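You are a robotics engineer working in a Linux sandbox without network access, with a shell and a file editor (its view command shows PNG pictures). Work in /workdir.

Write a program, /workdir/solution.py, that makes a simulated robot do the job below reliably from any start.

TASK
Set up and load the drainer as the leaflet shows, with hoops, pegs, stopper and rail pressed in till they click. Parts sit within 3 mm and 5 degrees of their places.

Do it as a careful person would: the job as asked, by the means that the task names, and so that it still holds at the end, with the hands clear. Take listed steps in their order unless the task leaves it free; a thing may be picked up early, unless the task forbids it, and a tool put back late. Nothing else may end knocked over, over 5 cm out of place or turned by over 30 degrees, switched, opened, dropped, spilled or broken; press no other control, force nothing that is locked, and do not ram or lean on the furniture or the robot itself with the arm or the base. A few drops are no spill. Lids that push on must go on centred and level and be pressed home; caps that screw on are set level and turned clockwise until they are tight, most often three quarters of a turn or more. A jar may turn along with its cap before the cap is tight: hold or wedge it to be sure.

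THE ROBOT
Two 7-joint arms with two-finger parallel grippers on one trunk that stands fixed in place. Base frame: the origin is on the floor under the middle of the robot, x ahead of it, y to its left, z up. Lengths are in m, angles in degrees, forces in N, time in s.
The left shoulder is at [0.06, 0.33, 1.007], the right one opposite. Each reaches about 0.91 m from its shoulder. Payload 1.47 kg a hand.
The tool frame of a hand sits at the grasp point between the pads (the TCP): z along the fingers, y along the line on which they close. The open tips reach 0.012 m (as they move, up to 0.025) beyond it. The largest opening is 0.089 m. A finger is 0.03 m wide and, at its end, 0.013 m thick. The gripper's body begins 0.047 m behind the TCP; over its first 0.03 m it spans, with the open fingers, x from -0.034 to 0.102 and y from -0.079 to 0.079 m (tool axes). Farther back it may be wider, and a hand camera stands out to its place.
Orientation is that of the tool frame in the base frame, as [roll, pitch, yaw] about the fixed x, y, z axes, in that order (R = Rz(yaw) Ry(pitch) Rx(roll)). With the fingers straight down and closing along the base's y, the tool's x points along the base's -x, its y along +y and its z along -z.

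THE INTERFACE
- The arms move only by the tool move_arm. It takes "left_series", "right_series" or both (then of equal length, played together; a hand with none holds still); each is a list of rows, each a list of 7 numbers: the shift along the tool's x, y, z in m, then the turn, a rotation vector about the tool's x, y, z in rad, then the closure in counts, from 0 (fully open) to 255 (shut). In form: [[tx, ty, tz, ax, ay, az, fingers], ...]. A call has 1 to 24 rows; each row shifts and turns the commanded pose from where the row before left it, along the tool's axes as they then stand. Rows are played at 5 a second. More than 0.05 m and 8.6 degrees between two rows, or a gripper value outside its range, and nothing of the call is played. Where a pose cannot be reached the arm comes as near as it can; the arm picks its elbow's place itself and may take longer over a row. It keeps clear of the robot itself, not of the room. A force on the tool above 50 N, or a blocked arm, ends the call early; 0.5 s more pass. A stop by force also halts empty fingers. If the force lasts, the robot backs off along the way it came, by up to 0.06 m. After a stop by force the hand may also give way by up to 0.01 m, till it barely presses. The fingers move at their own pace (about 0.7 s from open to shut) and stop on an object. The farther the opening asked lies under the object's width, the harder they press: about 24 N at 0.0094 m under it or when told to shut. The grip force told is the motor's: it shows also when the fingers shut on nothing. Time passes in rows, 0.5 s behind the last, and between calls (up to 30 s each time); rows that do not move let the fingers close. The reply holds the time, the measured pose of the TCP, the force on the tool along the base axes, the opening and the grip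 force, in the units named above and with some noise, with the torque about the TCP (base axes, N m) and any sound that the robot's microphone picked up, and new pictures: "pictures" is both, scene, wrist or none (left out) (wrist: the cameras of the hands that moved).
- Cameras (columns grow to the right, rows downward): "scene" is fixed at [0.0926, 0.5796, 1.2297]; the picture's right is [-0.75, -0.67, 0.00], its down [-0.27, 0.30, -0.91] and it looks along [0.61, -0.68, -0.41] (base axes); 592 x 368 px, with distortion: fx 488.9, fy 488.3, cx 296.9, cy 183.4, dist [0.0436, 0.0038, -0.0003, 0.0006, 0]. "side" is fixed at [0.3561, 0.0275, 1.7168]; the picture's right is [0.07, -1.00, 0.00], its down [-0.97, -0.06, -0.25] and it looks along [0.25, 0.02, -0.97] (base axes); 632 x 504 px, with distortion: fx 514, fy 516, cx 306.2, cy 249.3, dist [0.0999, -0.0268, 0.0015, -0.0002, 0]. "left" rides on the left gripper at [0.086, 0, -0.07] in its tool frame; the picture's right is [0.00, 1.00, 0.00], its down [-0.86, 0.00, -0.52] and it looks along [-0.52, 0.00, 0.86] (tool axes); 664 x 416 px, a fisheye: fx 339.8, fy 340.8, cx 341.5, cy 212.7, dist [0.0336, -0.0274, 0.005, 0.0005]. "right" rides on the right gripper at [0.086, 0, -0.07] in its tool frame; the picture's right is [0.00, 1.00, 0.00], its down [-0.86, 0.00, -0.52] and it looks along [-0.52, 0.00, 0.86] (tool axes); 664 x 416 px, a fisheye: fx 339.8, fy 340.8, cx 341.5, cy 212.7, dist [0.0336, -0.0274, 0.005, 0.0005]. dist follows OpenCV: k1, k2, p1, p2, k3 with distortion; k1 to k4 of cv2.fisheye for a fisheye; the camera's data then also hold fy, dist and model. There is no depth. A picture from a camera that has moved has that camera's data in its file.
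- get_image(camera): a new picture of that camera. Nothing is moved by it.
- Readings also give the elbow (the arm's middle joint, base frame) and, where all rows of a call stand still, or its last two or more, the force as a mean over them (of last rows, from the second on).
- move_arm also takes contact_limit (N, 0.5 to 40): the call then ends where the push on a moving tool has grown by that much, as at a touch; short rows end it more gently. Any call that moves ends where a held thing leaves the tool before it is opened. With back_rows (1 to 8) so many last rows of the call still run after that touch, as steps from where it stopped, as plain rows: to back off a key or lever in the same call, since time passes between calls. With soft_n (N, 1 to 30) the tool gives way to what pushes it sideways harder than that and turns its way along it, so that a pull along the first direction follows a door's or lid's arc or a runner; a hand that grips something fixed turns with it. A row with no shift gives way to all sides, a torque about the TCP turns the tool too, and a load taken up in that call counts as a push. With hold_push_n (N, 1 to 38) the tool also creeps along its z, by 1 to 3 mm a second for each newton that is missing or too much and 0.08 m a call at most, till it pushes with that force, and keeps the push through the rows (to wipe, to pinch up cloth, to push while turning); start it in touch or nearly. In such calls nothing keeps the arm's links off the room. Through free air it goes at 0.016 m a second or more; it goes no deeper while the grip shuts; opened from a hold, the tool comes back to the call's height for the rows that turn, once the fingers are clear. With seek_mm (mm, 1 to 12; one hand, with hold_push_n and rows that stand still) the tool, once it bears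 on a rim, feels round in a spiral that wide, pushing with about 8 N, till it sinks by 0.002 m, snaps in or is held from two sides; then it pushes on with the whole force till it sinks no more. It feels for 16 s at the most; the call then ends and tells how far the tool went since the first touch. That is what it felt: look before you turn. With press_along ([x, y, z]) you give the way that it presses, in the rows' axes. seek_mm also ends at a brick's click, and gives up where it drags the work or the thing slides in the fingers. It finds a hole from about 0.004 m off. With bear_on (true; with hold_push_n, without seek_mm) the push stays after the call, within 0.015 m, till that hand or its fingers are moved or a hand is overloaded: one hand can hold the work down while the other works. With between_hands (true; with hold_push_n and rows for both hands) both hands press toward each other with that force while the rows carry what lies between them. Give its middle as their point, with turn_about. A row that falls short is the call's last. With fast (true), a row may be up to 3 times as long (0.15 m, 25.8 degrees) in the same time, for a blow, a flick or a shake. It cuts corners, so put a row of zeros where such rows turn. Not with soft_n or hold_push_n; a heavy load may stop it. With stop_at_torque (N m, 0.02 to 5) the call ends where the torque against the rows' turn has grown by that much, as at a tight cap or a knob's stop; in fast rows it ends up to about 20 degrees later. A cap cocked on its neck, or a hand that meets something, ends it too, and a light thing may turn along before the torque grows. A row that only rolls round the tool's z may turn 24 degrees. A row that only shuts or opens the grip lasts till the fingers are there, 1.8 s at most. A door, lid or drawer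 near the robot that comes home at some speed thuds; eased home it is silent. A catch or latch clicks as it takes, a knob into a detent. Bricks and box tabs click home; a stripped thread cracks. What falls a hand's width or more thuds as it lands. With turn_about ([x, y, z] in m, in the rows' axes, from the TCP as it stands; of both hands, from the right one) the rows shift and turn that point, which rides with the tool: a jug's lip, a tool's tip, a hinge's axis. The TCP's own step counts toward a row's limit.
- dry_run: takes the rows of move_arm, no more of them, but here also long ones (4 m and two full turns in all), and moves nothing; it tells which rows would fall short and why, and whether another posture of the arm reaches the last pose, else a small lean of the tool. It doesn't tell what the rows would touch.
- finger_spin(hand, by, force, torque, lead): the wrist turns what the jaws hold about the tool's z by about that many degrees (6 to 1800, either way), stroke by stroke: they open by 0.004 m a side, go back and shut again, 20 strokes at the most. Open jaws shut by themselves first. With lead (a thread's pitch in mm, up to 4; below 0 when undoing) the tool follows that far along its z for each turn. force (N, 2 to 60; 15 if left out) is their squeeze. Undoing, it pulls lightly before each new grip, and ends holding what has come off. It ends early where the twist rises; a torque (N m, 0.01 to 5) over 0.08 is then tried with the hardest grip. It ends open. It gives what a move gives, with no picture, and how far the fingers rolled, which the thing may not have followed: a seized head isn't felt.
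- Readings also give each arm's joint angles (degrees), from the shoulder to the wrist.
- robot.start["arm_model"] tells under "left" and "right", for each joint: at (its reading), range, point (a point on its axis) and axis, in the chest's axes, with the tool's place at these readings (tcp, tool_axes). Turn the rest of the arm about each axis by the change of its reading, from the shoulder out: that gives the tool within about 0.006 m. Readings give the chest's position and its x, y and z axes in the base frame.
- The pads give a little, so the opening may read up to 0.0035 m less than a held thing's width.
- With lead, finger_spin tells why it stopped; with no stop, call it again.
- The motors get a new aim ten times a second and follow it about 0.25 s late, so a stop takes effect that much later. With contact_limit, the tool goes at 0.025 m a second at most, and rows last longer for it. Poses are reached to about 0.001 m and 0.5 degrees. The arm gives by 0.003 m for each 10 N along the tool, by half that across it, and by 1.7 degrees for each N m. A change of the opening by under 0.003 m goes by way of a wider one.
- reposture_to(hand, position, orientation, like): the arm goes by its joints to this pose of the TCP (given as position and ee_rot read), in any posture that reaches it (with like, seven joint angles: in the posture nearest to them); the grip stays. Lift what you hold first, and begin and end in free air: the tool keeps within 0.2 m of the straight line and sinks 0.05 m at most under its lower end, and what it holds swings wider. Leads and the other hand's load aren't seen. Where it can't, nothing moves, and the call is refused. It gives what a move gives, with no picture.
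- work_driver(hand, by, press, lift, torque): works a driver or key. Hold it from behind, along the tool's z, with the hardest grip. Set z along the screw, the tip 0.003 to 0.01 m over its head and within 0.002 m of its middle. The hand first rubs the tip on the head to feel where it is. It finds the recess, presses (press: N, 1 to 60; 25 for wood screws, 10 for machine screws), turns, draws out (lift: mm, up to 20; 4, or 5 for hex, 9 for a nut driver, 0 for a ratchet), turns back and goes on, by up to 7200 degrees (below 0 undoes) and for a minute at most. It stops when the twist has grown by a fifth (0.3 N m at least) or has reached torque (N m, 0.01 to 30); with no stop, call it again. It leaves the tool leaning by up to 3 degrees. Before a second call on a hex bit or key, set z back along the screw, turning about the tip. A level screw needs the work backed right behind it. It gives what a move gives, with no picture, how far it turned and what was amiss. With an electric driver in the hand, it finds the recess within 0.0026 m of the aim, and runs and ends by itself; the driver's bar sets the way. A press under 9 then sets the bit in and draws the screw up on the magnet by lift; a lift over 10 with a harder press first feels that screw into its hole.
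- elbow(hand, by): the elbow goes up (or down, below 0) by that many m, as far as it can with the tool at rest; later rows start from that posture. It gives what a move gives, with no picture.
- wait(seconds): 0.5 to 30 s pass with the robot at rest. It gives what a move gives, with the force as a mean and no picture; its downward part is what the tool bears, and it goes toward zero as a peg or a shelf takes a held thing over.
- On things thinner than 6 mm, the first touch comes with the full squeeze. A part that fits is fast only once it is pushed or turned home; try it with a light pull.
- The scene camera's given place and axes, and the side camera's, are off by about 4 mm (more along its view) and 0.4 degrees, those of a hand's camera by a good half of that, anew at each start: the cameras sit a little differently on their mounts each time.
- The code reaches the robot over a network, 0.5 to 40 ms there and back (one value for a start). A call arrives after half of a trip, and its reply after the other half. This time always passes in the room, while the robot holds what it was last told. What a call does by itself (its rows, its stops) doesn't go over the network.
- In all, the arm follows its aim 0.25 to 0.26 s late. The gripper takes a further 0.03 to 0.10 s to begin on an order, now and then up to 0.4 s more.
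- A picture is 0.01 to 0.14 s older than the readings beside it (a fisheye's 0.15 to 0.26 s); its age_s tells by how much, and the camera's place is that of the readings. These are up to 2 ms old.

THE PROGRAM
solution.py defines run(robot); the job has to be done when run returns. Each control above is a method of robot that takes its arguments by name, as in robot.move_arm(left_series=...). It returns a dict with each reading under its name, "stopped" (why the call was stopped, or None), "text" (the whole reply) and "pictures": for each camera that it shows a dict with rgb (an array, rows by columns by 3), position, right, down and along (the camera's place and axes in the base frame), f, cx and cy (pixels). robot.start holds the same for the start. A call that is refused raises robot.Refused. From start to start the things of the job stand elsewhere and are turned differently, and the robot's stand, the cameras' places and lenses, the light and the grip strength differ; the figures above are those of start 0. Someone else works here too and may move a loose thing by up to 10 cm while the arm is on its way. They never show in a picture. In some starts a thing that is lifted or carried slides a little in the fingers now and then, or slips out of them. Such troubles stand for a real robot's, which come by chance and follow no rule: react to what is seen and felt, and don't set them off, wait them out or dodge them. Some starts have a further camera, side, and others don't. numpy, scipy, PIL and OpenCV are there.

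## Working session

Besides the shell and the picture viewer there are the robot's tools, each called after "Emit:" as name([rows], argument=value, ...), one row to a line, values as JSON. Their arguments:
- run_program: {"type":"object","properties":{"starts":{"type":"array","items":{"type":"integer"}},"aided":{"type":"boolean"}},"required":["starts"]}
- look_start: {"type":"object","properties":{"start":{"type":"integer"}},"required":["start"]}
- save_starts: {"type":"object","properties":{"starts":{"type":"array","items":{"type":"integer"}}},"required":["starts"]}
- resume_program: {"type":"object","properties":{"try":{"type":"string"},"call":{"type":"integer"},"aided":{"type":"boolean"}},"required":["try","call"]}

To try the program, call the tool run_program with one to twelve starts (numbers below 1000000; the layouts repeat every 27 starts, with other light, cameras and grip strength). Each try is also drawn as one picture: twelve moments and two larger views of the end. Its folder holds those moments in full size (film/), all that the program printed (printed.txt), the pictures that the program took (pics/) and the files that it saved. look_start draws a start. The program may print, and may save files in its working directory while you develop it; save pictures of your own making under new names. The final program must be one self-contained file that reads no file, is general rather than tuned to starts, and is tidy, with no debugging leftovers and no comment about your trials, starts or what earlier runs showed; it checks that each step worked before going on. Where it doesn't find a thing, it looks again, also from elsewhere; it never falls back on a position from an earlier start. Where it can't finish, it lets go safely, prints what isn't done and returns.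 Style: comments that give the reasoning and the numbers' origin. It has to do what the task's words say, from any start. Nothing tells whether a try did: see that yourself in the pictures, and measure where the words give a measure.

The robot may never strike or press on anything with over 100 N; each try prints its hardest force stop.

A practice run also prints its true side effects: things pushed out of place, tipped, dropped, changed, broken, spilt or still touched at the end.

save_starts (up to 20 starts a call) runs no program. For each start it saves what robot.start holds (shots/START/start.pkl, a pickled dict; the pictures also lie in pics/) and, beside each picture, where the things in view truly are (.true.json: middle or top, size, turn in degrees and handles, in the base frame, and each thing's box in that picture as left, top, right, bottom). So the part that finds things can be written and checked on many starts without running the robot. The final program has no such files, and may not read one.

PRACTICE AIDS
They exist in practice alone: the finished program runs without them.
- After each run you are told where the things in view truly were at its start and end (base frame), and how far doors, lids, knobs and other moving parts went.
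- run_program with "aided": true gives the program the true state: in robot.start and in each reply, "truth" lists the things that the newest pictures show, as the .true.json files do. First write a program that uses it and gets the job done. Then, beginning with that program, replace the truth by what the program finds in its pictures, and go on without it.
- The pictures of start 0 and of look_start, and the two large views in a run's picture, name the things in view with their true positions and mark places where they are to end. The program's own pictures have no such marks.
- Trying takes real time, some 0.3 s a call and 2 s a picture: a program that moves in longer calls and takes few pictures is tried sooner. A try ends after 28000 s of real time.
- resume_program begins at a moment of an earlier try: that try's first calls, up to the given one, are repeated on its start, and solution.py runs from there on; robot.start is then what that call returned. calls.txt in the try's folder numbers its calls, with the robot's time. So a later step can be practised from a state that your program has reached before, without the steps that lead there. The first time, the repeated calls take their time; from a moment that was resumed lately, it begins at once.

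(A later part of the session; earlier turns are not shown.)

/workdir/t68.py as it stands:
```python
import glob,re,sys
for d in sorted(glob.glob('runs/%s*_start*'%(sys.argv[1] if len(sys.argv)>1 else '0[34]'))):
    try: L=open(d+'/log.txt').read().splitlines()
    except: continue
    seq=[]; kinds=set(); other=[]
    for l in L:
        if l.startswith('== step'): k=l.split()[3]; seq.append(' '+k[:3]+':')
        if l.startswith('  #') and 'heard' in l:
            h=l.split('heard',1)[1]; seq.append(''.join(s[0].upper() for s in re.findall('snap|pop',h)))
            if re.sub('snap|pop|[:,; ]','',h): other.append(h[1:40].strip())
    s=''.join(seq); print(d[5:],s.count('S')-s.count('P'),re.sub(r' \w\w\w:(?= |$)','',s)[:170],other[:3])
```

Emit:
run_program(starts=[38,86,89,97,98,99], aided=true)

```text
start 38: the program ran to its end; ended at 1079 s after 461 calls; force stops 0; side effects: none; picture: runs/053_start38/film.png
truly, at the start (base frame, m): drainer base middle [0.699, -0.019, 0.767], turned 93.0 degrees; hooked cutlery cup middle [0.689, -0.294, 0.796], turned 6.0 degrees; cup divider middle [0.652, -0.343, 0.758], turned 62.0 degrees; saucer middle [0.716, 0.191, 0.813], turned -90.0 degrees; saucer middle [0.716, 0.256, 0.813], turned -90.0 degrees; amber tea glass middle [0.571, 0.185, 0.788], turned -90.0 degrees; amber tea glass middle [0.571, 0.275, 0.788], turned -90.0 degrees; saucer hoop middle [0.561, 0.105, 0.791], turned -90.0 degrees; saucer hoop middle [0.561, 0.06, 0.791], turned -90.0 degrees; saucer hoop middle [0.561, 0.015, 0.791], turned -90.0 degrees; orange peg middle [0.561, -0.035, 0.781], turned -90.0 degrees; orange peg middle [0.561, -0.08, 0.781], turned -90.0 degrees; black drain stopper middle [0.813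, -0.271, 0.752], turned 165.0 degrees; steel rail middle [0.711, -0.19, 0.812], turned -90.0 degrees; brown parts board middle [0.656, -0.005, 0.778], turned -90.0 degrees
truly, at the end (base frame, m): drainer base middle [0.698, -0.019, 0.767], turned 93.0 degrees; hooked cutlery cup middle [0.678, 0.076, 0.831], turned 92.0 degrees; cup divider middle [0.679, 0.07, 0.841], turned -88.0 degrees; saucer middle [0.701, -0.085, 0.833], turned 3.0 degrees; saucer middle [0.703, -0.116, 0.833], turned 2.0 degrees; amber tea glass middle [0.663, -0.013, 0.796], turned -88.0 degrees; amber tea glass middle [0.732, -0.01, 0.796], turned -116.0 degrees; saucer hoop middle [0.702, -0.099, 0.799], turned -87.0 degrees; saucer hoop middle [0.704, -0.129, 0.799], turned -87.0 degrees; saucer hoop middle [0.701, -0.069, 0.799], turned -87.0 degrees; orange peg middle [0.733, -0.01, 0.789], turned -87.0 degrees; orange peg middle [0.663, -0.013, 0.789], turned -87.0 degrees; black drain stopper middle [0.747, 0.058, 0.772], turned -162.0 degrees; steel rail middle [0.678, 0.097, 0.82], turned -88.0 degrees; red checked tea towel middle [0.69, 0.488, 0.759]; yellow dish cloth middle [0.746, -0.464, 0.762]
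rail: the rail will not go into its place
divider: the divider has shifted
divider: the hand did not close well on the divider
The drainer is set up and loaded.

start 86: the program ran to its end; ended at 1558 s after 759 calls; force stops 0; side effects: none; picture: runs/053_start86/film.png
truly, at the start (base frame, m): drainer base middle [0.701, -0.055, 0.767], turned -90.0 degrees; hooked cutlery cup middle [0.623, -0.302, 0.796], turned -175.0 degrees; cup divider middle [0.544, -0.328, 0.756], turned 55.0 degrees; saucer middle [0.716, 0.141, 0.813], turned -90.0 degrees; saucer middle [0.716, 0.206, 0.813], turned -90.0 degrees; amber tea glass middle [0.571, 0.135, 0.788], turned -90.0 degrees; amber tea glass middle [0.571, 0.225, 0.788], turned -90.0 degrees; saucer hoop middle [0.561, 0.055, 0.791], turned -90.0 degrees; saucer hoop middle [0.561, 0.01, 0.791], turned -90.0 degrees; saucer hoop middle [0.561, -0.035, 0.791], turned -90.0 degrees; orange peg middle [0.561, -0.085, 0.781], turned -90.0 degrees; orange peg middle [0.561, -0.13, 0.781], turned -90.0 degrees; black drain stopper middle [0.773, -0.294, 0.764], turned -155.0 degrees; steel rail middle [0.711, -0.24, 0.812], turned -90.0 degrees; brown parts board middle [0.656, -0.055, 0.778], turned -90.0 degrees
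truly, at the end (base frame, m): drainer base middle [0.7, -0.055, 0.767], turned -89.0 degrees; hooked cutlery cup middle [0.715, -0.151, 0.831], turned -90.0 degrees; cup divider middle [0.715, -0.143, 0.841], turned 90.0 degrees; saucer middle [0.699, 0.021, 0.831], turned -38.0 degrees; saucer middle [0.699, 0.042, 0.833], turned -8.0 degrees; amber tea glass middle [0.655, -0.317, 0.788], turned 180.0 degrees; amber tea glass middle [0.571, 0.225, 0.788], turned -90.0 degrees; saucer hoop middle [0.699, -0.005, 0.799], turned -89.0 degrees; saucer hoop middle [0.699, 0.03, 0.801], turned -89.0 degrees; saucer hoop middle [0.699, 0.055, 0.799], turned -89.0 degrees; orange peg middle [0.665, -0.063, 0.789], turned -90.0 degrees; orange peg middle [0.735, -0.063, 0.789], turned -88.0 degrees; black drain stopper middle [0.649, -0.131, 0.772], turned -95.0 degrees; steel rail middle [0.716, -0.172, 0.82], turned -90.0 degrees; yellow dish cloth middle [0.746, -0.514, 0.762]
cup: a part has come unclicked
divider: a part has come unclicked
saucer: the saucer has unclicked a part
saucer: the saucer has unclicked a part
saucer: the saucer does not sit in its place
saucer: the saucer does not sit in its place
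hoop: the hoop has shifted
saucer: the saucer does not sit in its place
saucer: no grip on the saucer was within reach
saucer: no grip on the saucer was within reach
saucer: no grip on the saucer was within reach
saucer: no grip on the saucer was within reach
saucer: no grip on the saucer was within reach
saucer: no grip on the saucer was within reach
saucer: no grip on the saucer was within reach
saucer: no grip on the saucer was within reach
Not done: saucer, glass, glass

start 89: the program ran to its end; ended at 704 s after 335 calls; force stops 0; side effects: none; picture: runs/053_start89/film.png
truly, at the start (base frame, m): drainer base middle [0.701, -0.055, 0.767], turned -90.0 degrees; hooked cutlery cup middle [0.729, -0.294, 0.796], turned 89.0 degrees; cup divider middle [0.751, -0.346, 0.756], turned 91.0 degrees; saucer middle [0.716, 0.141, 0.813], turned -90.0 degrees; saucer middle [0.716, 0.206, 0.813], turned -90.0 degrees; amber tea glass middle [0.571, 0.135, 0.788], turned -90.0 degrees; amber tea glass middle [0.571, 0.225, 0.788], turned -90.0 degrees; saucer hoop middle [0.561, 0.055, 0.791], turned -90.0 degrees; saucer hoop middle [0.561, 0.01, 0.791], turned -90.0 degrees; saucer hoop middle [0.561, -0.035, 0.791], turned -90.0 degrees; orange peg middle [0.561, -0.085, 0.781], turned -90.0 degrees; orange peg middle [0.561, -0.13, 0.781], turned -90.0 degrees; black drain stopper middle [0.586, -0.291, 0.764], turned 119.0 degrees; steel rail middle [0.711, -0.24, 0.812], turned -90.0 degrees; brown parts board middle [0.656, -0.055, 0.778], turned -90.0 degrees
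truly, at the end (base frame, m): drainer base middle [0.701, -0.055, 0.767], turned -90.0 degrees; hooked cutlery cup middle [0.717, -0.151, 0.831], turned -90.0 degrees; cup divider middle [0.717, -0.145, 0.841], turned 89.0 degrees; saucer middle [0.701, 0.042, 0.833], turned -172.0 degrees; saucer middle [0.701, 0.011, 0.833], turned -7.0 degrees; amber tea glass middle [0.736, -0.063, 0.796], turned -121.0 degrees; amber tea glass middle [0.667, -0.063, 0.796], turned -119.0 degrees; saucer hoop middle [0.701, -0.005, 0.799], turned -90.0 degrees; saucer hoop middle [0.701, 0.025, 0.799], turned -90.0 degrees; saucer hoop middle [0.701, 0.055, 0.799], turned -90.0 degrees; orange peg middle [0.736, -0.063, 0.789], turned -91.0 degrees; orange peg middle [0.666, -0.063, 0.789], turned -90.0 degrees; black drain stopper middle [0.649, -0.13, 0.772], turned 149.0 degrees; steel rail middle [0.716, -0.172, 0.82], turned -90.0 degrees; red checked tea towel middle [0.69, 0.438, 0.759]; yellow dish cloth middle [0.746, -0.514, 0.762]
The drainer is set up and loaded.

start 97: the program ran to its end; ended at 796 s after 382 calls; force stops 0; side effects: none; picture: runs/053_start97/film.png
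truly, at the start (base frame, m): drainer base middle [0.701, -0.005, 0.767], turned -90.0 degrees; hooked cutlery cup middle [0.681, -0.268, 0.796], turned -107.0 degrees; cup divider middle [0.595, -0.21, 0.756], turned -175.0 degrees; saucer middle [0.716, 0.191, 0.813], turned -90.0 degrees; saucer middle [0.716, 0.256, 0.813], turned -90.0 degrees; amber tea glass middle [0.571, 0.185, 0.788], turned -90.0 degrees; amber tea glass middle [0.571, 0.275, 0.788], turned -90.0 degrees; saucer hoop middle [0.561, 0.105, 0.791], turned -90.0 degrees; saucer hoop middle [0.561, 0.06, 0.791], turned -90.0 degrees; saucer hoop middle [0.561, 0.015, 0.791], turned -90.0 degrees; orange peg middle [0.561, -0.035, 0.781], turned -90.0 degrees; orange peg middle [0.561, -0.08, 0.781], turned -90.0 degrees; black drain stopper middle [0.591, -0.144, 0.764], turned 5.0 degrees; steel rail middle [0.711, -0.19, 0.812], turned -90.0 degrees; brown parts board middle [0.656, -0.005, 0.778], turned -90.0 degrees
truly, at the end (base frame, m): drainer base middle [0.701, -0.005, 0.767], turned -90.0 degrees; hooked cutlery cup middle [0.716, -0.101, 0.831], turned -90.0 degrees; cup divider middle [0.717, -0.094, 0.841], turned 91.0 degrees; saucer middle [0.701, 0.091, 0.833], turned -10.0 degrees; saucer middle [0.701, 0.061, 0.833], turned -12.0 degrees; amber tea glass middle [0.736, -0.014, 0.796], turned -120.0 degrees; amber tea glass middle [0.666, -0.014, 0.796], turned -120.0 degrees; saucer hoop middle [0.701, 0.045, 0.799], turned -91.0 degrees; saucer hoop middle [0.701, 0.075, 0.799], turned -90.0 degrees; saucer hoop middle [0.701, 0.105, 0.799], turned -90.0 degrees; orange peg middle [0.666, -0.013, 0.789], turned -90.0 degrees; orange peg middle [0.736, -0.013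, 0.789], turned -60.0 degrees; black drain stopper middle [0.649, -0.08, 0.772], turned 5.0 degrees; steel rail middle [0.716, -0.122, 0.82], turned -90.0 degrees; red checked tea towel middle [0.69, 0.488, 0.759]; yellow dish cloth middle [0.746, -0.464, 0.762]
glass: the glass does not sit in its place
The drainer is set up and loaded.

start 98: the program ran to its end; ended at 755 s after 362 calls; force stops 0; side effects: none; picture: runs/053_start98/film.png
truly, at the start (base frame, m): drainer base middle [0.701, 0.045, 0.767], turned -90.0 degrees; hooked cutlery cup middle [0.645, -0.203, 0.796], turned 104.0 degrees; cup divider middle [0.539, -0.145, 0.756], turned -60.0 degrees; saucer middle [0.716, 0.241, 0.813], turned -90.0 degrees; saucer middle [0.716, 0.306, 0.813], turned -90.0 degrees; amber tea glass middle [0.571, 0.235, 0.788], turned -90.0 degrees; amber tea glass middle [0.571, 0.325, 0.788], turned -90.0 degrees; saucer hoop middle [0.561, 0.155, 0.791], turned -90.0 degrees; saucer hoop middle [0.561, 0.11, 0.791], turned -90.0 degrees; saucer hoop middle [0.561, 0.065, 0.791], turned -90.0 degrees; orange peg middle [0.561, 0.015, 0.781], turned -90.0 degrees; orange peg middle [0.561, -0.03, 0.781], turned -90.0 degrees; black drain stopper middle [0.528, 0.009, 0.764], turned 174.0 degrees; steel rail middle [0.711, -0.14, 0.812], turned -90.0 degrees; brown parts board middle [0.656, 0.045, 0.778], turned -90.0 degrees
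truly, at the end (base frame, m): drainer base middle [0.701, 0.045, 0.767], turned -90.0 degrees; hooked cutlery cup middle [0.717, -0.051, 0.831], turned -90.0 degrees; cup divider middle [0.717, -0.044, 0.841], turned 90.0 degrees; saucer middle [0.701, 0.142, 0.833], turned -87.0 degrees; saucer middle [0.701, 0.111, 0.833], turned -82.0 degrees; amber tea glass middle [0.736, 0.038, 0.796], turned -90.0 degrees; amber tea glass middle [0.666, 0.036, 0.796], turned -120.0 degrees; saucer hoop middle [0.701, 0.095, 0.799], turned -90.0 degrees; saucer hoop middle [0.701, 0.125, 0.799], turned -90.0 degrees; saucer hoop middle [0.701, 0.155, 0.799], turned -90.0 degrees; orange peg middle [0.666, 0.037, 0.789], turned -90.0 degrees; orange peg middle [0.736, 0.037, 0.789], turned -59.0 degrees; black drain stopper middle [0.649, -0.03, 0.772], turned 175.0 degrees; steel rail middle [0.716, -0.072, 0.82], turned -90.0 degrees; red checked tea towel middle [0.69, 0.538, 0.759]; yellow dish cloth middle [0.746, -0.414, 0.762]
cup: a part has come unclicked
The drainer is set up and loaded.

start 99: the program ran to its end; ended at 770 s after 394 calls; force stops 0; side effects: none; picture: runs/053_start99/film.png
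truly, at the start (base frame, m): drainer base middle [0.701, 0.045, 0.767], turned -90.0 degrees; hooked cutlery cup middle [0.671, -0.2, 0.796], turned -176.0 degrees; cup divider middle [0.577, -0.098, 0.756], turned 137.0 degrees; saucer middle [0.716, 0.241, 0.813], turned -90.0 degrees; saucer middle [0.716, 0.306, 0.813], turned -90.0 degrees; amber tea glass middle [0.571, 0.235, 0.788], turned -90.0 degrees; amber tea glass middle [0.571, 0.325, 0.788], turned -90.0 degrees; saucer hoop middle [0.561, 0.155, 0.791], turned -90.0 degrees; saucer hoop middle [0.561, 0.11, 0.791], turned -90.0 degrees; saucer hoop middle [0.561, 0.065, 0.791], turned -90.0 degrees; orange peg middle [0.561, 0.015, 0.781], turned -90.0 degrees; orange peg middle [0.561, -0.03, 0.781], turned -90.0 degrees; black drain stopper middle [0.603, 0.007, 0.764], turned 167.0 degrees; steel rail middle [0.711, -0.14, 0.812], turned -90.0 degrees; brown parts board middle [0.656, 0.045, 0.778], turned -90.0 degrees
truly, at the end (base frame, m): drainer base middle [0.701, 0.045, 0.767], turned -90.0 degrees; hooked cutlery cup middle [0.715, -0.051, 0.831], turned -90.0 degrees; cup divider middle [0.715, -0.044, 0.841], turned 90.0 degrees; saucer middle [0.701, 0.142, 0.833], turned -92.0 degrees; saucer middle [0.701, 0.112, 0.833], turned -92.0 degrees; amber tea glass middle [0.736, 0.037, 0.796], turned -104.0 degrees; amber tea glass middle [0.666, 0.037, 0.796], turned -121.0 degrees; saucer hoop middle [0.701, 0.095, 0.799], turned -90.0 degrees; saucer hoop middle [0.701, 0.125, 0.799], turned -90.0 degrees; saucer hoop middle [0.701, 0.155, 0.799], turned -90.0 degrees; orange peg middle [0.666, 0.037, 0.789], turned -90.0 degrees; orange peg middle [0.736, 0.037, 0.789],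 turned -60.0 degrees; black drain stopper middle [0.649, -0.03, 0.772], turned 166.0 degrees; steel rail middle [0.716, -0.072, 0.82], turned -90.0 degrees; red checked tea towel middle [0.69, 0.538, 0.759]; yellow dish cloth middle [0.746, -0.414, 0.762]
cup: a part has come unclicked
The drainer is set up and loaded.
```

```bash
cd /workdir; python3 t68.py 053; awk '/== step 10/{c++} c>=1' runs/053_start86/log.txt | cut -c1-175 | sed 's/array//g' | head -120
```

```text
053_start38 7  hoo:S hoo:S hoo:SPS peg:S peg:S sto:S rai:SPS []
053_start86 6  hoo:S hoo:S hoo:S peg:S peg:S sto:S rai:S cup:P rai:S div:P rai:S sau:P hoo:PS hoo:S sau:P hoo:P hoo:PS hoo:S peg:PS peg:PS sau:P hoo:S []
053_start89 7  hoo:S hoo:S hoo:S peg:S peg:S sto:S rai:S []
053_start97 7  hoo:S hoo:S hoo:S peg:S peg:S sto:S rai:S []
053_start98 7  hoo:S hoo:S hoo:S peg:S peg:S sto:S rai:S cup:P rai:S []
053_start99 7  hoo:SPS hoo:S hoo:SPS peg:S peg:S sto:S rai:S cup:P rai:S []
== step 10 saucer call 406 t824
   fetch saucer left cost 0.2 w5+12 z[ 0.25  0.28 -0.93] x[ 0.97 -0.    0.26]
  #407 t829 r n17  p[ 425.9 -421.8 1053.3] e[ 6.  -1.8  3.3] a[-0.2  0.1  0.2] F[0 0 0] w12.8  
  #408 t834 l n18  p[693.7 193.5 946. ] e[0.3 0.1 3. ] a[ 0.1 -0.   0.1] F[0 0 0] w17.1  
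  #409 t834 l n1  p[693.7 193.5 946. ] e[0.3 0.1 3. ] a[ 0.1 -0.   0.1] F[0 0 0] w17.1  
      fit saucer match 0.93 tint 0.57 n[23] moved [0.7 0.3 0. ] 0.4deg err[ 0.5 -0.8  0.6] tilt 89.1/89 cpu 0.1
  #410 t837 l n10 c3.0 p[692.3 194.4 900.6] e[-1.8  1.3  2.6] a[ 0.2  0.2 -0. ] F[0 0 0] w17.1  
  #411 t838 l n5 c3.0 p[697.1 200.3 881.4] e[-2.2  1.2  2.9] a[ 0.2  0.2 -0. ] F[-1 -1  0] w17.1  
  #412 t839 l n2 c3.0 p[699.9 201.5 875.5] e[-0.4  1.2  0.7] a[ 0.2  0.2 -0. ] F[-1  0  1] w17.1  
  #413 t840 l n1 c3.0 p[701.2 200.3 875.7] e[ 0.9 -0.   0.9] a[ 0.1  0.2 -0. ] F[-1  0  0] w17.1  
  #414 t841 l n1 c3.0 p[700.1 200.  874.7] e[-0.1 -0.3 -0.1] a[ 0.2  0.2 -0. ] F[0 0 0] w17.1  
  #415 t842 l n2  p[700.1 200.2 874.7] e[-0.1 -0.1 -0.1] a[-0.3 -0.  -0. ] F[0 0 0] w5.1  
  #416 t843 l n3  p[700.  199.7 888.1] e[-0.3 -0.6  1.3] a[-0.2 -0.  -0. ] F[-1  1  0] w5.1  
  #417 t848 l n19  p[668.1 -13.1 970.3] e[-1.2 -0.   0.9] a[-0.3 -0.2  0.1] F[ 0  0 -2] w5.1  
  #418 t851 r reposture_to n0  p[ 537.2 -278.3 1049.8]  F[0 0 0] w12.8  
  #419 t853 r n9  p[ 704.1 -257.   997.9] e[ 0.4  2.6 -2. ] a[-0.3 -0.1  0. ] F[ 1 -1  0] w12.8  
   watch [ 0.   -0.37  0.06] cpu 0.6
  #420 t854 l n1  p[668.  -13.5 969.9] e[-1.3 -0.4  0.5] a[-0.2 -0.1  0.1] F[ 1  1 -2] w5.1  
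      fit saucer match 0.84 tint 0.15 n[27, 19] moved [-0.1  1.1  0. ] 1.0deg err[-0.3 -0.2  0.1] tilt 100.6/100 cpu 0.2
      fit base match 0.85 tint 0.44 n[88, 20] moved [-0.3 -0.2  0.1] 0.0deg err[-0.2 -0.7  0.9] tilt 0.0/0 cpu 0.1
  #421 t855 l n1 c3.0 p[668.2 -13.2 966.6] e[-1.  -0.1 -0.3] a[ 0.2 -0.4  0.2] F[-1  0 -1] w5.1  
  #422 t856 l n1 c3.0 p[669.5 -12.8 964.9] e[0.3 0.4 0.8] a[ 0.2 -0.3  0.2] F[ 0  1 -1] w5.1  
  #423 t856 l n1 c3.0 p[668.6 -13.4 960.3] e[-0.6 -0.3 -1. ] a[ 0.2 -0.4  0.2] F[ 0  1 -1] w5.1  
  #424 t857 l n1 c3.0 p[668.7 -13.4 958. ] e[-0.5 -0.3 -0.4] a[ 0.2 -0.3  0.2] F[ 0  0 -1] w5.1  
  #425 t858 l n1 c3.0 p[669.2 -14.2 954.9] e[ 0.  -1.1 -0.8] a[ 0.2 -0.4  0.2] F[ 0  0 -1] w5.1  
   aim saucer True [ 8.4  0.2 69.1]
  #426 t861 l n2 c3 p[670.1 -15.8 897.4] e[ 0.9 -2.5 -1. ] a[ 0.2 -0.3  0.2] F[ 1  0 -1] w5.1  
   sink saucer  [10.   1.1 11.5]
  #427 t862 l n5 c3.0 p[669.6  -1.9 893.6] e[ 0.8 -1.3  1.7] a[ 0.1 -0.2  0.2] F[ 0  0 -1] w5.1  heard: pop
   suspects [('hoop', ([701.,  -6., 800.])), ('hoop', ([701.,  24., 800.]))] 7 7
  #428 t864 l n8 c2 p[668.5  -1.5 888.2]  F[0 0 0] w5.1 TOUCH6 
  #429 t866 l n3  p[670.4  -3.1 969.9] e[ 1.9 -1.6 -0. ] a[-0.3  0.  -0. ] F[ 1  0 -1] w5.1  
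  #430 t867 l n2  p[668.1 -13.6 969.1] e[ 0.1 -0.1 -0.8] a[-0.5  0.2  0. ] F[ 0  0 -2] w5.1  
>> saucer: the saucer has unclicked a part
== step 1 hoop call 430 t867
  #431 t870 l n14  p[700.9 136.4 957.8] e[ 1.3  2.1 -0.5] a[-0.3 -0.2 -0. ] F[ 0 -1  0] w5.1  
  #432 t874 r n14  p[ 754.3 -103.6 1005.6] e[ 0.5  2.3 -3.4] a[-0.3  0.   0.1] F[0 0 0] w12.8  
   watch [ 0.09 -0.34  0.13] cpu 0.4
  #433 t875 l n1  p[700.7 136.8 956.6] e[ 1.1  2.5 -1.7] a[-0.2 -0.   0. ] F[ 0  0 -1] w5.1  
      fit saucer match 0.82 tint 0.21 n[26, 23] moved [-0.3 -0.2  0.3] 0.2deg err[0.2 0.2 0.7] tilt 89.6/89 cpu 0.2
  #434 t876 l n1  p[700.7 135.5 955.3] e[ 1.2  1.2 -2.4] a[-0.2 -0.   0. ] F[ 0  0 -2] w5.1  
  #435 t877 l n3 c3.0 p[699.3 135.6 944.8] e[-0.7  1.3 -0.9] a[-0.4 -0.  -0.1] F[1 1 0] w5.1  
  #436 t878 l n1 c3.0 p[700.2 134.3 945. ] e[ 0.3 -0.  -0.7] a[ 0.1  0.2 -0.1] F[ 0  0 -1] w5.1  
  #437 t881 l n14 c3.0 p[702.1 133.6 878.5] e[ 2.2 -0.8 -0.2] a[ 0.1  0.2 -0.1] F[ 0  1 -1] w5.1  
  #438 t882 l n11 c2.5 p[701.2 133.2 875.7]  F[0 0 0] w5.1 TOUCH4 
  #439 t883 l n2  p[701.2 133.2 875.7] e[0. 0. 0.] a[0. 0. 0.] F[0 0 0] w11.8  
  #440 t885 l n5  p[693.4 123.8 944.9] e[-1.5 -2.2  1.1] a[-0.1  0.  -0. ] F[ 0 -1 -1] w11.8  
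== step 1 hoop call 440 t885
  #441 t887 l n2  p[693.5 123.9 945. ] e[-1.4 -2.1  1.2] a[0. 0. 0.] F[ 0  0 -1] w88.5  
  #442 t888 r n2  p[ 754.3 -103.9 1005.7] e[ 0.5  2.  -3.3] a[-0.2  0.1 -0. ] F[0 0 0] w88.4  
  #443 t894 r n16  p[ 423.6 -418.4 1046.8] e[ 3.6  1.6 -3.2] a[-0.3  0.1 -0.2] F[-1  1  1] w88.4  
  #444 t896 l n8  p[663.6 -25.2 965.9] e[-0.2 -2.2  0.9] a[-0.2 -0.  -0.1] F[1 0 0] w88.5  
  #445 t896 l n1  p[663.5 -25.4 965.8] e[-0.3 -2.4  0.8] a[-0.2 -0.  -0.1] F[0 0 0] w88.5  
  #446 t904 l n23  p[572.8 -92.  853. ] e[ 0.4 -0.7  0.8] a[-0.2 -0.2 -0.1] F[ 0  1 -1] w88.5  
  #447 t904 l n1  p[572.8 -92.  853. ] e[ 0.4 -0.7  0.8] a[-0.2 -0.2 -0.2] F[0 0 0] w88.5  
      fit hoop match 0.75 tint 0.70 n[13, 24] moved [-0.3 -0.6 -0.9] 0.6deg err[-0.4 -0.2 -0.1] tilt 0.1/0 cpu 0.4
      fit hoop match 0.76 tint 0.57 n[17, 13] moved [-0.1  0.1 -0.9] 0.8deg err[-0.3 -0.4 -0. ] tilt 0.0/0 cpu 0.2
      fit cup match 0.86 tint 0.43 n[43, 16] moved [-0.3 -0.1 -0.5] 0.5deg err[-0.2 -0.7  0.4] tilt 2.7/2 cpu 0.1
      fit saucer match 0.85 tint 0.27 n[32, 31] moved [ 0.1  0.7 -0. ] 0.5deg err[1.  0.6 0.3] tilt 89.8/89 cpu 0.1
   fetch saucer left cost 0.2 w5+12 z[ 0.48  0.31 -0.82] x[0.86 0.02 0.51]
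  #448 t911 l n24  p[656.8  27.  955.2] e[-0.4 -0.3  1.8] a[-0.2 -0.  -0.2] F[ 0 -1  1] w16.6  
  #449 t912 l n1  p[656.8  26.7 955.2] e[-0.4 -0.6  1.8] a[-0.2 -0.  -0.3] F[0 0 0] w16.6  
  #450 t912 l n1  p[656.8  26.7 955.2] e[-0.4 -0.6  1.8] a[-0.2 -0.  -0.3] F[0 1 0] w16.6  
      fit saucer match 0.90 tint 0.33 n[26] moved [-0.1 -0.3 -0. ] 0.5deg err[1.  0.3 0.3] tilt 90.0/89 cpu 0.1
  #451 t915 l n10 c3.0 p[655.4  27.  910.3] e[-1.8  0.5  1.9] a[-0.4 -0.1 -0.2] F[1 0 1] w16.6  
  #452 t917 l n5 c3.0 p[665.7  32.6 892.5] e[-1.5 -0.5  1.4] a[-0.4 -0.  -0.2] F[0 0 1] w16.6  
  #453 t918 l n2 c3.0 p[668.9  34.7 888.2] e[-0.2  0.2  0.4] a[-0.3 -0.  -0.1] F[-1  0  0] w16.6  
  #454 t919 l n2  p[669.   34.5 888.1] e[-0.1  0.   0.3] a[ 0.2  0.1 -0.1] F[-1  0  0] w4.9  
  #455 t921 l n3  p[668.5  35.4 900.4] e[-0.6  1.   0.6] a[ 0.2  0.3 -0.1] F[ 0  1 -1] w4.9  heard: pop
   suspects [('hoop', ([701.,  25., 799.])), ('hoop', ([701.,  54., 800.]))] 6 5
  #456 t924 l n16  p[699.5 199.3 961. ] e[-0.5  0.2  2.6] a[ 0.  -0.3  0.1] F[ 0  0 -1] w4.9  
  #457 t929 r n17  p[ 746.2  -41.3 1012.4] e[-5.8  1.1  0.3] a[-0.2 -0.1  0.2] F[-1  0  1] w88.4  
   watch [ 0.09 -0.34  0.13] cpu 0.4
  #458 t930 l n1  p[699.3 199.1 960.2] e[-0.7  0.   1.8] a[ 0.  -0.3  0.1] F[ 0  0 -2] w4.9  
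      fit saucer match 0.87 tint 0.18 n[26, 24] moved [ 0.  -0.6 -0.4] 0.9deg err[-0.  -0.5 -0.5] tilt 89.1/89 cpu 0.2
  #459 t930 l n1  p[699.9 198.3 960.1] e[-0.2 -0.8  1.4] a[ 0.1 -0.2  0.1] F[ 0  0 -1] w4.9  
  #460 t932 l n3 c3.0 p[699.3 199.8 947.6] e[-0.3  1.2  0.9] a[ 0.1 -0.  -0. ] F[ 1  0 -1] w4.9  
  #461 t932 l n1 c3.0 p[699.9 198.6 947.3] e[ 0.2 -0.1  0.6] a[ 0.  0. -0.] F[ 0  0 -1] w4.9  
  #462 t936 l n14 c3.0 p[698.7 199.  879.8] e[-1.   0.4  0.1] a[-0.1  0.   0. ] F[ 0 -1 -1] w4.9  
  #463 t937 l n11 c2.5 p[699.7 199.1 874.7]  F[-1  0  0] w4.9 TOUCH6 
  #464 t938 l n2  p[699.7 199.1 874.7] e[0. 0. 0.] a[0. 0. 0.] F[1 0 0] w11.9  
  #465 t940 l n5  p[691.4 190.1 942.3] e[-2.1 -1.  -0.2] a[0. 0. 0.] F[ 0 -1 -2] w11.9  
== step 1 hoop call 465 t940
   fetch hoop left cost 1.2 w50+12 z[-0.   -0.17 -0.98] x[-0.01 -0.98  0.17]
  #466 t944 r n17  p[ 420.1 -418.6 1049.8] e[ 0.1  1.4 -0.2] a[ 0.  -0.1  0.2] F[0 0 0] w88.4  
  #467 t948 l n18  p[701.4  32.9 907. ] e[ 0.6  2.3 -0.7] a[-0.3  0.1  0.1] F[0 1 1] w11.9  
  #468 t950 l n2  p[701.3  32.9 907. ] e[ 0.5  2.3 -0.7] a[-0.3  0.1  0.1] F[0 0 0] w61.8  
  #469 t950 l n1  p[701.3  32.9 907. ] e[ 0.5  2.3 -0.7] a[-0.3  0.1  0.1] F[0 0 0] w61.8  
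      fit hoop match 0.90 tint 0.66 n[18] moved [-0.2  0.2  0. ] 0.4deg err[-0.5 -0.3  0. ] tilt 0.2/0 cpu 0.1
  #470 t953 l n9 c3.0 p[700.7  30.1 863.5] e[ 0.  -0.6  0.8] a[-0.4  0.1  0.2] F[0 0 0] w61.8  
  #471 t954 l n5 c3.0 p[699.6  25.9 840.7] e[-1.  -1.2 -1.3] a[-0.3  0.2  0.2] F[0 0 0] w61.8  
  #472 t955 l n1 c3.0 p[700.5  25.7 838.2] e[-0.1 -0.7  0.1] a[0.1 0.3 0.2] F[0 1 0] w61.8  
  #473 t957 l n2  p[701.   25.9 839. ] e[ 0.4 -0.5  0.9] a[0.1 0.1 0.2] F[-1  0  2] w50.0  heard: pop
   suspects [('hoop', ([701.,  25., 799.]))] 5 5
  #474 t958 l n3  p[701.   26.2 850.2] e[ 0.4 -0.2  0.1] a[0.2 0.1 0.2] F[-1  0  0] w50.0  
  #475 t960 l n6  p[702.   25.2 868.5] e[ 1.1 -0.5  0.6] a[ 0.3  0.2 -0.2] F[1 0 0] w50.0  
  #476 t964 r reposture_to n0  p[ 419.6 -419.6 1050. ]  F[-1  0  0] w88.4  
  #477 t968 r n16  p[517.3  20.2 898.9] e[-1.5 -0.4 -0.1] a[-0.1 -0.2  0. ] F[-1  1  0] w88.4  
   watch [-0.3  -0.    0.05] cpu 0.7
  #478 t969 l n1  p[702.3  25.2 868.8] e[ 1.4 -0.5  0.9] a[ 0.2 -0.  -0.2] F[0 0 0] w50.0  
      fit hoop match 0.87 tint 0.74 n[20, 7] moved [-0.  -0.4  0.3] 0.2deg err[ 0.3 -0.3  0.1] tilt 0.4/0 cpu 0.2
      fit base match 0.76 tint 0.64 n[80, 104] moved [-0.1  0.2  0.2] 0.1deg err[-0.  -0.4  1.1] tilt 0.0/0 cpu 0.3
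  #479 t970 l n1 c3.0 p[701.8  25.9 866.2] e[ 1.  -0.5  1.3] a[ 0.  -0.2 -0.1] F[ 0  0 -1] w50.0  
  #480 t971 l n1 c3.0 p[700.9  26.6 861.9] e[ 0.1  0.2 -0.3] a[ 0.  -0.2 -0.1] F[0 1 0] w50.0  
  #481 t972 l n1 c3.0 p[700.6  26.5 858.9] e[-0.2  0.1 -0.8] a[ 0.  -0.2 -0.1] F[0 0 0] w50.0  
  #482 t972 l n1 c3.0 p[699.7  26.2 856.9] e[-1.1 -0.2 -0.2] a[ 0.1 -0.2 -0.1] F[0 0 0] w50.0  
  #483 t973 l n1 c3.0 p[699.7  26.2 854.4] e[-1.1 -0.2 -0.1] a[ 0.  -0.2 -0.1] F[0 0 0] w50.0  
   aim hoop True [ 0.2 -0.8 14.9]
  #484 t977 l n19 c2.5 p[700.4  27.  839.7]  F[0 0 0] w50.0 TOUCH15 
   land hoop True [-0.6 -0.1  0.2]
  #485 t978 l n12 c13 p[700.7  26.3 838.9]  F[ 1 -2  0] w50.0 TOUCH6 heard: snap
   suspects [('hoop', ([701.,  24., 799.]))] 4 4
   press True
  #486 t980 l n2  p[699.6  25.8 839. ] e[-1.1 -0.5  0.1] a[0. 0. 0.] F[-1 -1  0] w57.0  
  #487 t981 l n5  p[696.1  30.9 906.7] e[-3.5  0.7 -1.9] a[ 0.  -0.   0.1] F[0 0 0] w57.0  
  #488 t982 l n1  p[696.2  30.9 906.4] e[-3.4  0.7 -2.2] a[0. 0. 0.] F[0 0 0] w57.0  
      fit base match 0.77 tint 0.66 n[106, 103] moved [-0.1  0.   0.1] 0.0deg err[-0.1 -0.5  1.1] tilt 0.0/0 cpu 0.4
      fit hoop match 0.80 tint 0.69 n[18, 9] moved [-0.  -0.2 -0.5] 0.2deg err[-0.2 -0.7  0.5] tilt 0.0/0 cpu 0.0
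   locate hoop True 0.0 mm 0.0 deg
== step 2 hoop call 488 t982
```

```bash
cd /workdir; awk '/#488 /{c++} c>=1' runs/053_start86/log.txt | grep -v "^  #.*[0-9] *$" | grep -v "watch\|fit base" | cut -c1-165 | sed 's/array//g' | head -150
```

```text
      fit hoop match 0.80 tint 0.69 n[18, 9] moved [-0.  -0.2 -0.5] 0.2deg err[-0.2 -0.7  0.5] tilt 0.0/0 cpu 0.0
   locate hoop True 0.0 mm 0.0 deg
== step 2 hoop call 488 t982
   fetch hoop right cost 1.1 w50+12 z[ 0.    0.34 -0.94] x[0.01 0.94 0.34]
      fit hoop match 0.85 tint 0.70 n[13] moved [ 0.5  0.8 -0.1] 0.6deg err[ 0.  -0.4 -0.1] tilt 0.4/0 cpu 0.1
      fit hoop match 0.86 tint 0.73 n[8, 20] moved [-0.   0.1 -0.3] 0.2deg err[-0.2 -0.3 -0.8] tilt 0.3/1 cpu 0.2
   aim hoop True [-1.3 -0.6 15.9]
   land hoop True [-0.4 -0.1 -0.3]
  #510 t1025 r n12 c13 p[700.9  -9.1 840.7]  F[0 0 1] w49.9 TOUCH5 heard: snap
   suspects [('hoop', ([701.,  -5., 799.])), ('hoop', ([701.,  25., 800.]))] 5 5
   press True
      fit hoop match 0.77 tint 0.62 n[9, 13] moved [-0.   0.2 -0.3] 0.3deg err[-0.  -0.   0.7] tilt 0.4/0 cpu 0.0
   locate hoop True 0.0 mm 0.0 deg
== step 4 peg call 513 t1029
   fetch peg right cost 0.0 w14+12 z[-0. -0. -1.] x[-0.  1. -0.]
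      fit peg match 0.87 tint 0.78 n[5] moved [ 0.   1.1 -0.1] 0.2deg err[0.2 0.7 0.8] tilt 0.2/0 cpu 0.1
  #520 t1040 r n3  p[667.2 -62.6 834.3] e[ 0.9 -0.4  0.4] a[ 0.2 -0.   0.3] F[0 0 0] w14.1  heard: pop
   suspects [('peg', ([667., -63., 802.]))] 6 6
      fit peg match 0.83 tint 0.48 n[5, 6] moved [ 0.  -0.7 -0. ] 0.6deg err[-0.4  0.3  0.6] tilt 0.7/0 cpu 0.2
   aim peg True [ 0.8 -0.4 15.3]
  #533 t1068 r n5 h4 s3 p[665.8 -63.4 823.2]  F[0 0 1] w14.1 stopped in row 5 (right hand): it sank and bears again, or is held from two sides; the commanded pose is
   land peg True [ 1.  -0.4  0.9]
  #534 t1069 r n12 c13 p[665.6 -62.7 821.9]  F[-2  0  2] w14.1 TOUCH5 heard: snap
   suspects [('peg', ([666., -64., 790.]))] 5 5
   press True
      fit peg match 0.78 tint 0.79 n[6, 5] moved [-0.3 -0.2 -0.3] 0.1deg err[0.6 0.4 0.6] tilt 0.1/0 cpu 0.0
   locate peg True 0.0 mm 0.0 deg
== step 3 peg call 537 t1072
   fetch peg left cost 0.6 w14+12 z[ 0.25 -0.43 -0.87] x[ 0.44 -0.75  0.5 ]
      fit peg match 0.86 tint 0.88 n[3] moved [-0.5 -0.3  0. ] 0.1deg err[ 0.3 -0.4  0.9] tilt 0.0/0 cpu 0.1
  #546 t1091 l n3  p[731.1 -54.5 837.6] e[0.6 0.7 0.2] a[ 0.1  0.1 -0.1] F[0 0 0] w13.8  heard: pop
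   suspects [('peg', ([736., -63., 802.]))] 6 6
      fit peg match 0.76 tint 0.51 n[5, 5] moved [ 0.3 -0.4 -0.2] 0.2deg err[ 0.5 -0.3  0.6] tilt 0.0/0 cpu 0.5
   aim peg True [-0.1 -0.5 14.9]
   land peg True [ 0.3 -0.5  0.9]
  #557 t1113 l n12 c13 p[730.1 -54.7 825.5]  F[-1  2  0] w13.8 TOUCH6 heard: snap
   suspects [('peg', ([735., -64., 789.]))] 6 6
   press True
      fit peg match 0.75 tint 0.68 n[3, 6] moved [-0.2  0.1  0.1] 0.1deg err[ 0.1 -0.1  1. ] tilt 0.1/0 cpu 0.1
   locate peg True 0.0 mm 0.0 deg
== step 9 saucer call 560 t1116
   fetch saucer right cost 0.2 w5+12 z[ 0.47  0.3  -0.83] x[ 0.87 -0.    0.49]
      fit saucer match 0.89 tint 0.58 n[24] moved [-0.7  1.5 -0. ] 0.5deg err[ 0.7 -0.4  2. ] tilt 89.6/89 cpu 0.1
      fit saucer match 0.89 tint 0.12 n[18, 26] moved [-1.2  1.3 -1.2] 1.2deg err[0.2 0.  0.6] tilt 100.2/100 cpu 0.2
   aim saucer True [ 7.3  0.6 70.6]
   sink saucer  [ 7.7  0.9 11.2]
      NOFIT saucer match 0.23 tint 0.03 n[24, 25] moved [ 0.  -4.9 -0.4] 4.2deg err[  1.1 -14.3   2.7] tilt 92.0/77 cpu 0.1
      fit saucer match 0.70 tint 0.16 n[23, 27] moved [-0.6 13.2 -4.9] 11.3deg err[ 0.5 -1.2 -2.2] tilt 80.9/77 cpu 0.2
   locate saucer False 11.5 mm 9.1 deg
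      NOFIT saucer match 0.53 tint 0.15 n[23, 27, 24, 22] moved [-0.6  8.3 -5.3] 7.1deg err[ 0.5 -1.2 -2.2] tilt 80.9/77 cpu 0.3
      fit saucer match 0.83 tint 0.29 n[24, 28, 23, 21] moved [-0.   0.4  2. ] 3.5deg err[ 0.5 -0.8 -0.2] tilt 77.4/77 cpu 0.1
   locate saucer False 11.1 mm 12.6 deg
      fit saucer match 0.83 tint 0.29 n[24, 28, 23, 21] moved [-0.  0.  0.] 0.0deg err[ 0.5 -0.7 -0.1] tilt 77.4/77 cpu 0.1
>> saucer: the saucer does not sit in its place
== step 9 saucer call 591 t1184
   fetch saucer left cost 0.2 w5+12 z[ 0.44  0.11 -0.89] x[-0.89 -0.11 -0.45]
      fit saucer match 0.88 tint 0.28 n[34] moved [-1.   0.5 -0.2] 0.9deg err[-0.5 -0.2 -0.3] tilt 77.7/77 cpu 0.1
  #603 t1211 l n10  p[668.5  15.9 970.1] e[ 0.2 -0.5 -0.4] a[-0.1 -0.   0.1] F[-1  0 -2] w5.2  heard: pop
   suspects [('hoop', ([699.,  54., 800.]))] 7 7
      fit saucer match 0.78 tint 0.27 n[27, 33] moved [ 0.5  0.9 -0.5] 0.1deg err[-0.1  0.1 -1.4] tilt 100.2/100 cpu 0.6
   aim saucer True [ 7.5  0.9 70.1]
   sink saucer  [ 8.2  1.2 13.4]
      fit saucer match 0.55 tint 0.09 n[26, 29] moved [-0.3  2.6  0.1] 4.3deg err[ 0.4 -6.7  3.1] tilt 84.4/77 cpu 0.1
   locate saucer False 4.4 mm 6.0 deg
      NOFIT saucer match 0.39 tint 0.07 n[26, 29, 22, 30] moved [-0.3  2.6  0.1] 4.3deg err[ 0.4 -6.7  3.1] tilt 84.4/77 cpu 0.3
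      fit saucer match 0.71 tint 0.29 n[27, 28, 23, 32] moved [-0.5  4.9 -6.3] 7.4deg err[-0.1 -1.8 -3.2] tilt 77.2/77 cpu 0.2
   locate saucer False 11.4 mm 12.8 deg
      fit saucer match 0.82 tint 0.30 n[27, 29, 22, 32] moved [0.8 1.  3. ] 1.6deg err[ 0.7 -0.8 -0.2] tilt 76.5/77 cpu 0.2
>> saucer: the saucer does not sit in its place
== step 0 hoop call 624 t1255
      fit hoop match 0.83 tint 0.64 n[12, 6] moved [-0.5  5.2 -0.3] 8.7deg err[ 0.1 -0.1 -1.3] tilt 8.7/9 cpu 0.3
      fit cup match 0.93 tint 0.95 n[7] moved [ 0.2 -0.1  0.1] 0.1deg err[ 0.6 -0.5  0.5] tilt 2.7/2 cpu 0.0
      fit saucer match 0.89 tint 0.32 n[20, 21] moved [-0.5  0.  -0.2] 0.2deg err[ 0.1 -0.7 -0.4] tilt 76.7/77 cpu 0.0
   fetch saucer right cost 0.0 w5+12 z[ 0.44  0.1  -0.89] x[0.89 0.12 0.45]
      fit saucer match 0.88 tint 0.36 n[30] moved [-0.5  0.3 -0.1] 0.8deg err[-0.3 -0.5 -0.5] tilt 77.4/77 cpu 0.1
      fit saucer match 0.86 tint 0.13 n[23, 26] moved [0.7 0.4 0. ] 0.7deg err[-1.1  0.   0.1] tilt 90.3/90 cpu 0.2
== step 0 hoop call 649 t1309
   fetch hoop left cost 0.7 w50+12 z[-0.   -0.32 -0.95] x[ 0.   -0.95  0.32]
      fit hoop match 0.89 tint 0.56 n[13] moved [-0.1 -5.8  0.3] 8.0deg err[ 0.  -1.  -0.1] tilt 0.8/0 cpu 0.2
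>> hoop: the hoop has shifted
== step 0 hoop call 653 t1321
   fetch hoop left cost 0.8 w50+12 z[ 0.01 -0.19 -0.98] x[ 0.   -0.98  0.19]
      fit hoop match 0.88 tint 0.62 n[16] moved [0.2 0.  0. ] 0.2deg err[ 0.2 -0.9 -0.1] tilt 0.6/0 cpu 0.1
      fit hoop match 0.88 tint 0.76 n[23, 9] moved [-0.   0.6 -0.5] 1.0deg err[ 0.3 -0.1 -0.4] tilt 1.3/1 cpu 0.2
   aim hoop True [ 1.3  0.2 14.6]
  #672 t1353 l n5 h4 s3 p[699.5  56.9 839.4]  F[0 0 0] w49.4 stopped in row 5 (left hand): it sank and bears again, or is held from two sides; the commanded pose is 
   land hoop True [-0.6  0.6 -0.6]
  #673 t1355 l n12 c13 p[699.   56.7 838. ]  F[-8  3  2] w49.4 TOUCH6 heard: snap
   suspects [('hoop', ([699.,  55., 798.]))] 6 6
   press True
      fit hoop match 0.84 tint 0.75 n[18, 9] moved [ 0.   0.  -0.6] 0.4deg err[-0.5 -0.4  0.4] tilt 0.1/0 cpu 0.1
   locate hoop True 0.0 mm 0.0 deg
== step 9 saucer call 676 t1359
   fetch saucer right cost 0.2 w5+12 z[ 0.48  0.3  -0.82] x[ 0.86 -0.    0.51]
      fit saucer match 0.92 tint 0.54 n[23] moved [0.4 1.4 0. ] 0.6deg err[ 0.9  0.2 -0.5] tilt 89.7/89 cpu 0.1
      fit saucer match 0.90 tint 0.12 n[24, 26] moved [-0.9 -0.1  0.2] 0.5deg err[-0.4  0.2  0.7] tilt 99.6/99 cpu 0.2
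   aim saucer True [ 7.5 -0.4 68.7]
   sink saucer  [ 5.4 -0.  13. ]
      fit saucer match 0.82 tint 0.21 n[22, 23] moved [ 0.2 -0.6 -0.5] 2.2deg err[-0.   0.1  0.6] tilt 88.8/88 cpu 0.1
   locate saucer True 1.4 mm 2.2 deg
== step 10 saucer call 703 t1404
   fetch saucer left cost 0.2 w5+12 z[ 0.25  0.3  -0.92] x[ 0.96 -0.    0.26]
      fit saucer match 0.93 tint 0.61 n[24] moved [0.2 0.2 0. ] 0.3deg err[ 0.6 -0.3  0.1] tilt 89.9/89 cpu 0.1
      fit saucer match 0.88 tint 0.16 n[26, 19] moved [-0.5  0.4 -1. ] 0.9deg err[ 0.1 -0.1 -0.9] tilt 99.4/99 cpu 0.2
   aim saucer True [ 8.1  1.  70.4]
   sink saucer  [ 6.  -2.6 12.3]
      NOFIT saucer match 0.38 tint 0.05 n[22, 23] moved [ 0.9 -4.2 -1.9] 4.1deg err[  1.1 -13.6   1.2] tilt 91.8/77 cpu 0.1
      fit saucer match 0.76 tint 0.12 n[27, 20] moved [-0.9 10.9  3.1] 10.4deg err[ 0.2 -2.7  4.4] tilt 81.8/77 cpu 0.1
   locate saucer False 8.5 mm 8.2 deg
      NOFIT saucer match 0.59 tint 0.12 n[27, 20, 16, 33] moved [-0.   6.7  1.2] 6.1deg err[ 0.2 -2.7  4.4] tilt 81.8/77 cpu 0.3
      fit saucer match 0.76 tint 0.39 n[26, 16, 15, 31] moved [ 0.   2.5 -4.3] 4.2deg err[ 0.2 -0.2  0.1] tilt 77.7/77 cpu 0.2
   locate saucer False 11.5 mm 12.3 deg
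      fit saucer match 0.75 tint 0.39 n[26, 15, 15, 31] moved [-0.  -0.1  0.1] 0.1deg err[ 0.2 -0.3  0.2] tilt 77.6/77 cpu 0.3
>> saucer: the saucer does not sit in its place
== step 10 saucer call 735 t1463
   fetch glass right cost 0.3 w49+12 z[ 0.19  0.01 -0.98] x[-0.98 -0.   -0.19]
      fit glass match 0.88 tint 0.78 n[14] moved [ 0.4 -0.2 -0. ] 0.4deg err[-0.1 -0.  -0.1] tilt 0.6/180 cpu 0.1
      fit glass match 0.88 tint 0.75 n[11, 19] moved [ 0.  -0.2  0.1] 1.1deg err[ 0.1 -0.5 -0. ] tilt 1.1/179 cpu 0.2
>> saucer: no grip on the saucer was within reach
== step 10 saucer call 756 t1519
>> saucer: no grip on the saucer was within reach
== step 10 saucer call 756 t1519
>> saucer: no grip on the saucer was within reach
== step 10 saucer call 756 t1519
>> saucer: no grip on the saucer was within reach
== step 10 saucer call 756 t1519
>> saucer: no grip on the saucer was within reach
== step 10 saucer call 756 t1519
>> saucer: no grip on the saucer was within reach
== step 10 saucer call 756 t1519
>> saucer: no grip on the saucer was within reach
== step 10 saucer call 756 t1519
>> saucer: no grip on the saucer was within reach
  #758 reposture_to REFUSED it found no way there; nothing moved
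>> Error Traceback (most recent call last):
  File "solution.py", line 2178, in call
    try: r = getattr(s.r, name)(**kw)
             ~~~~~~~~~~~~~~~~~~^^^^^^
    return self._answer()
           ~~~~~~~~~~~~^^
Refused: it found no way there; nothing moved

>> Not done: saucer, glass, glass
cpu 249
```

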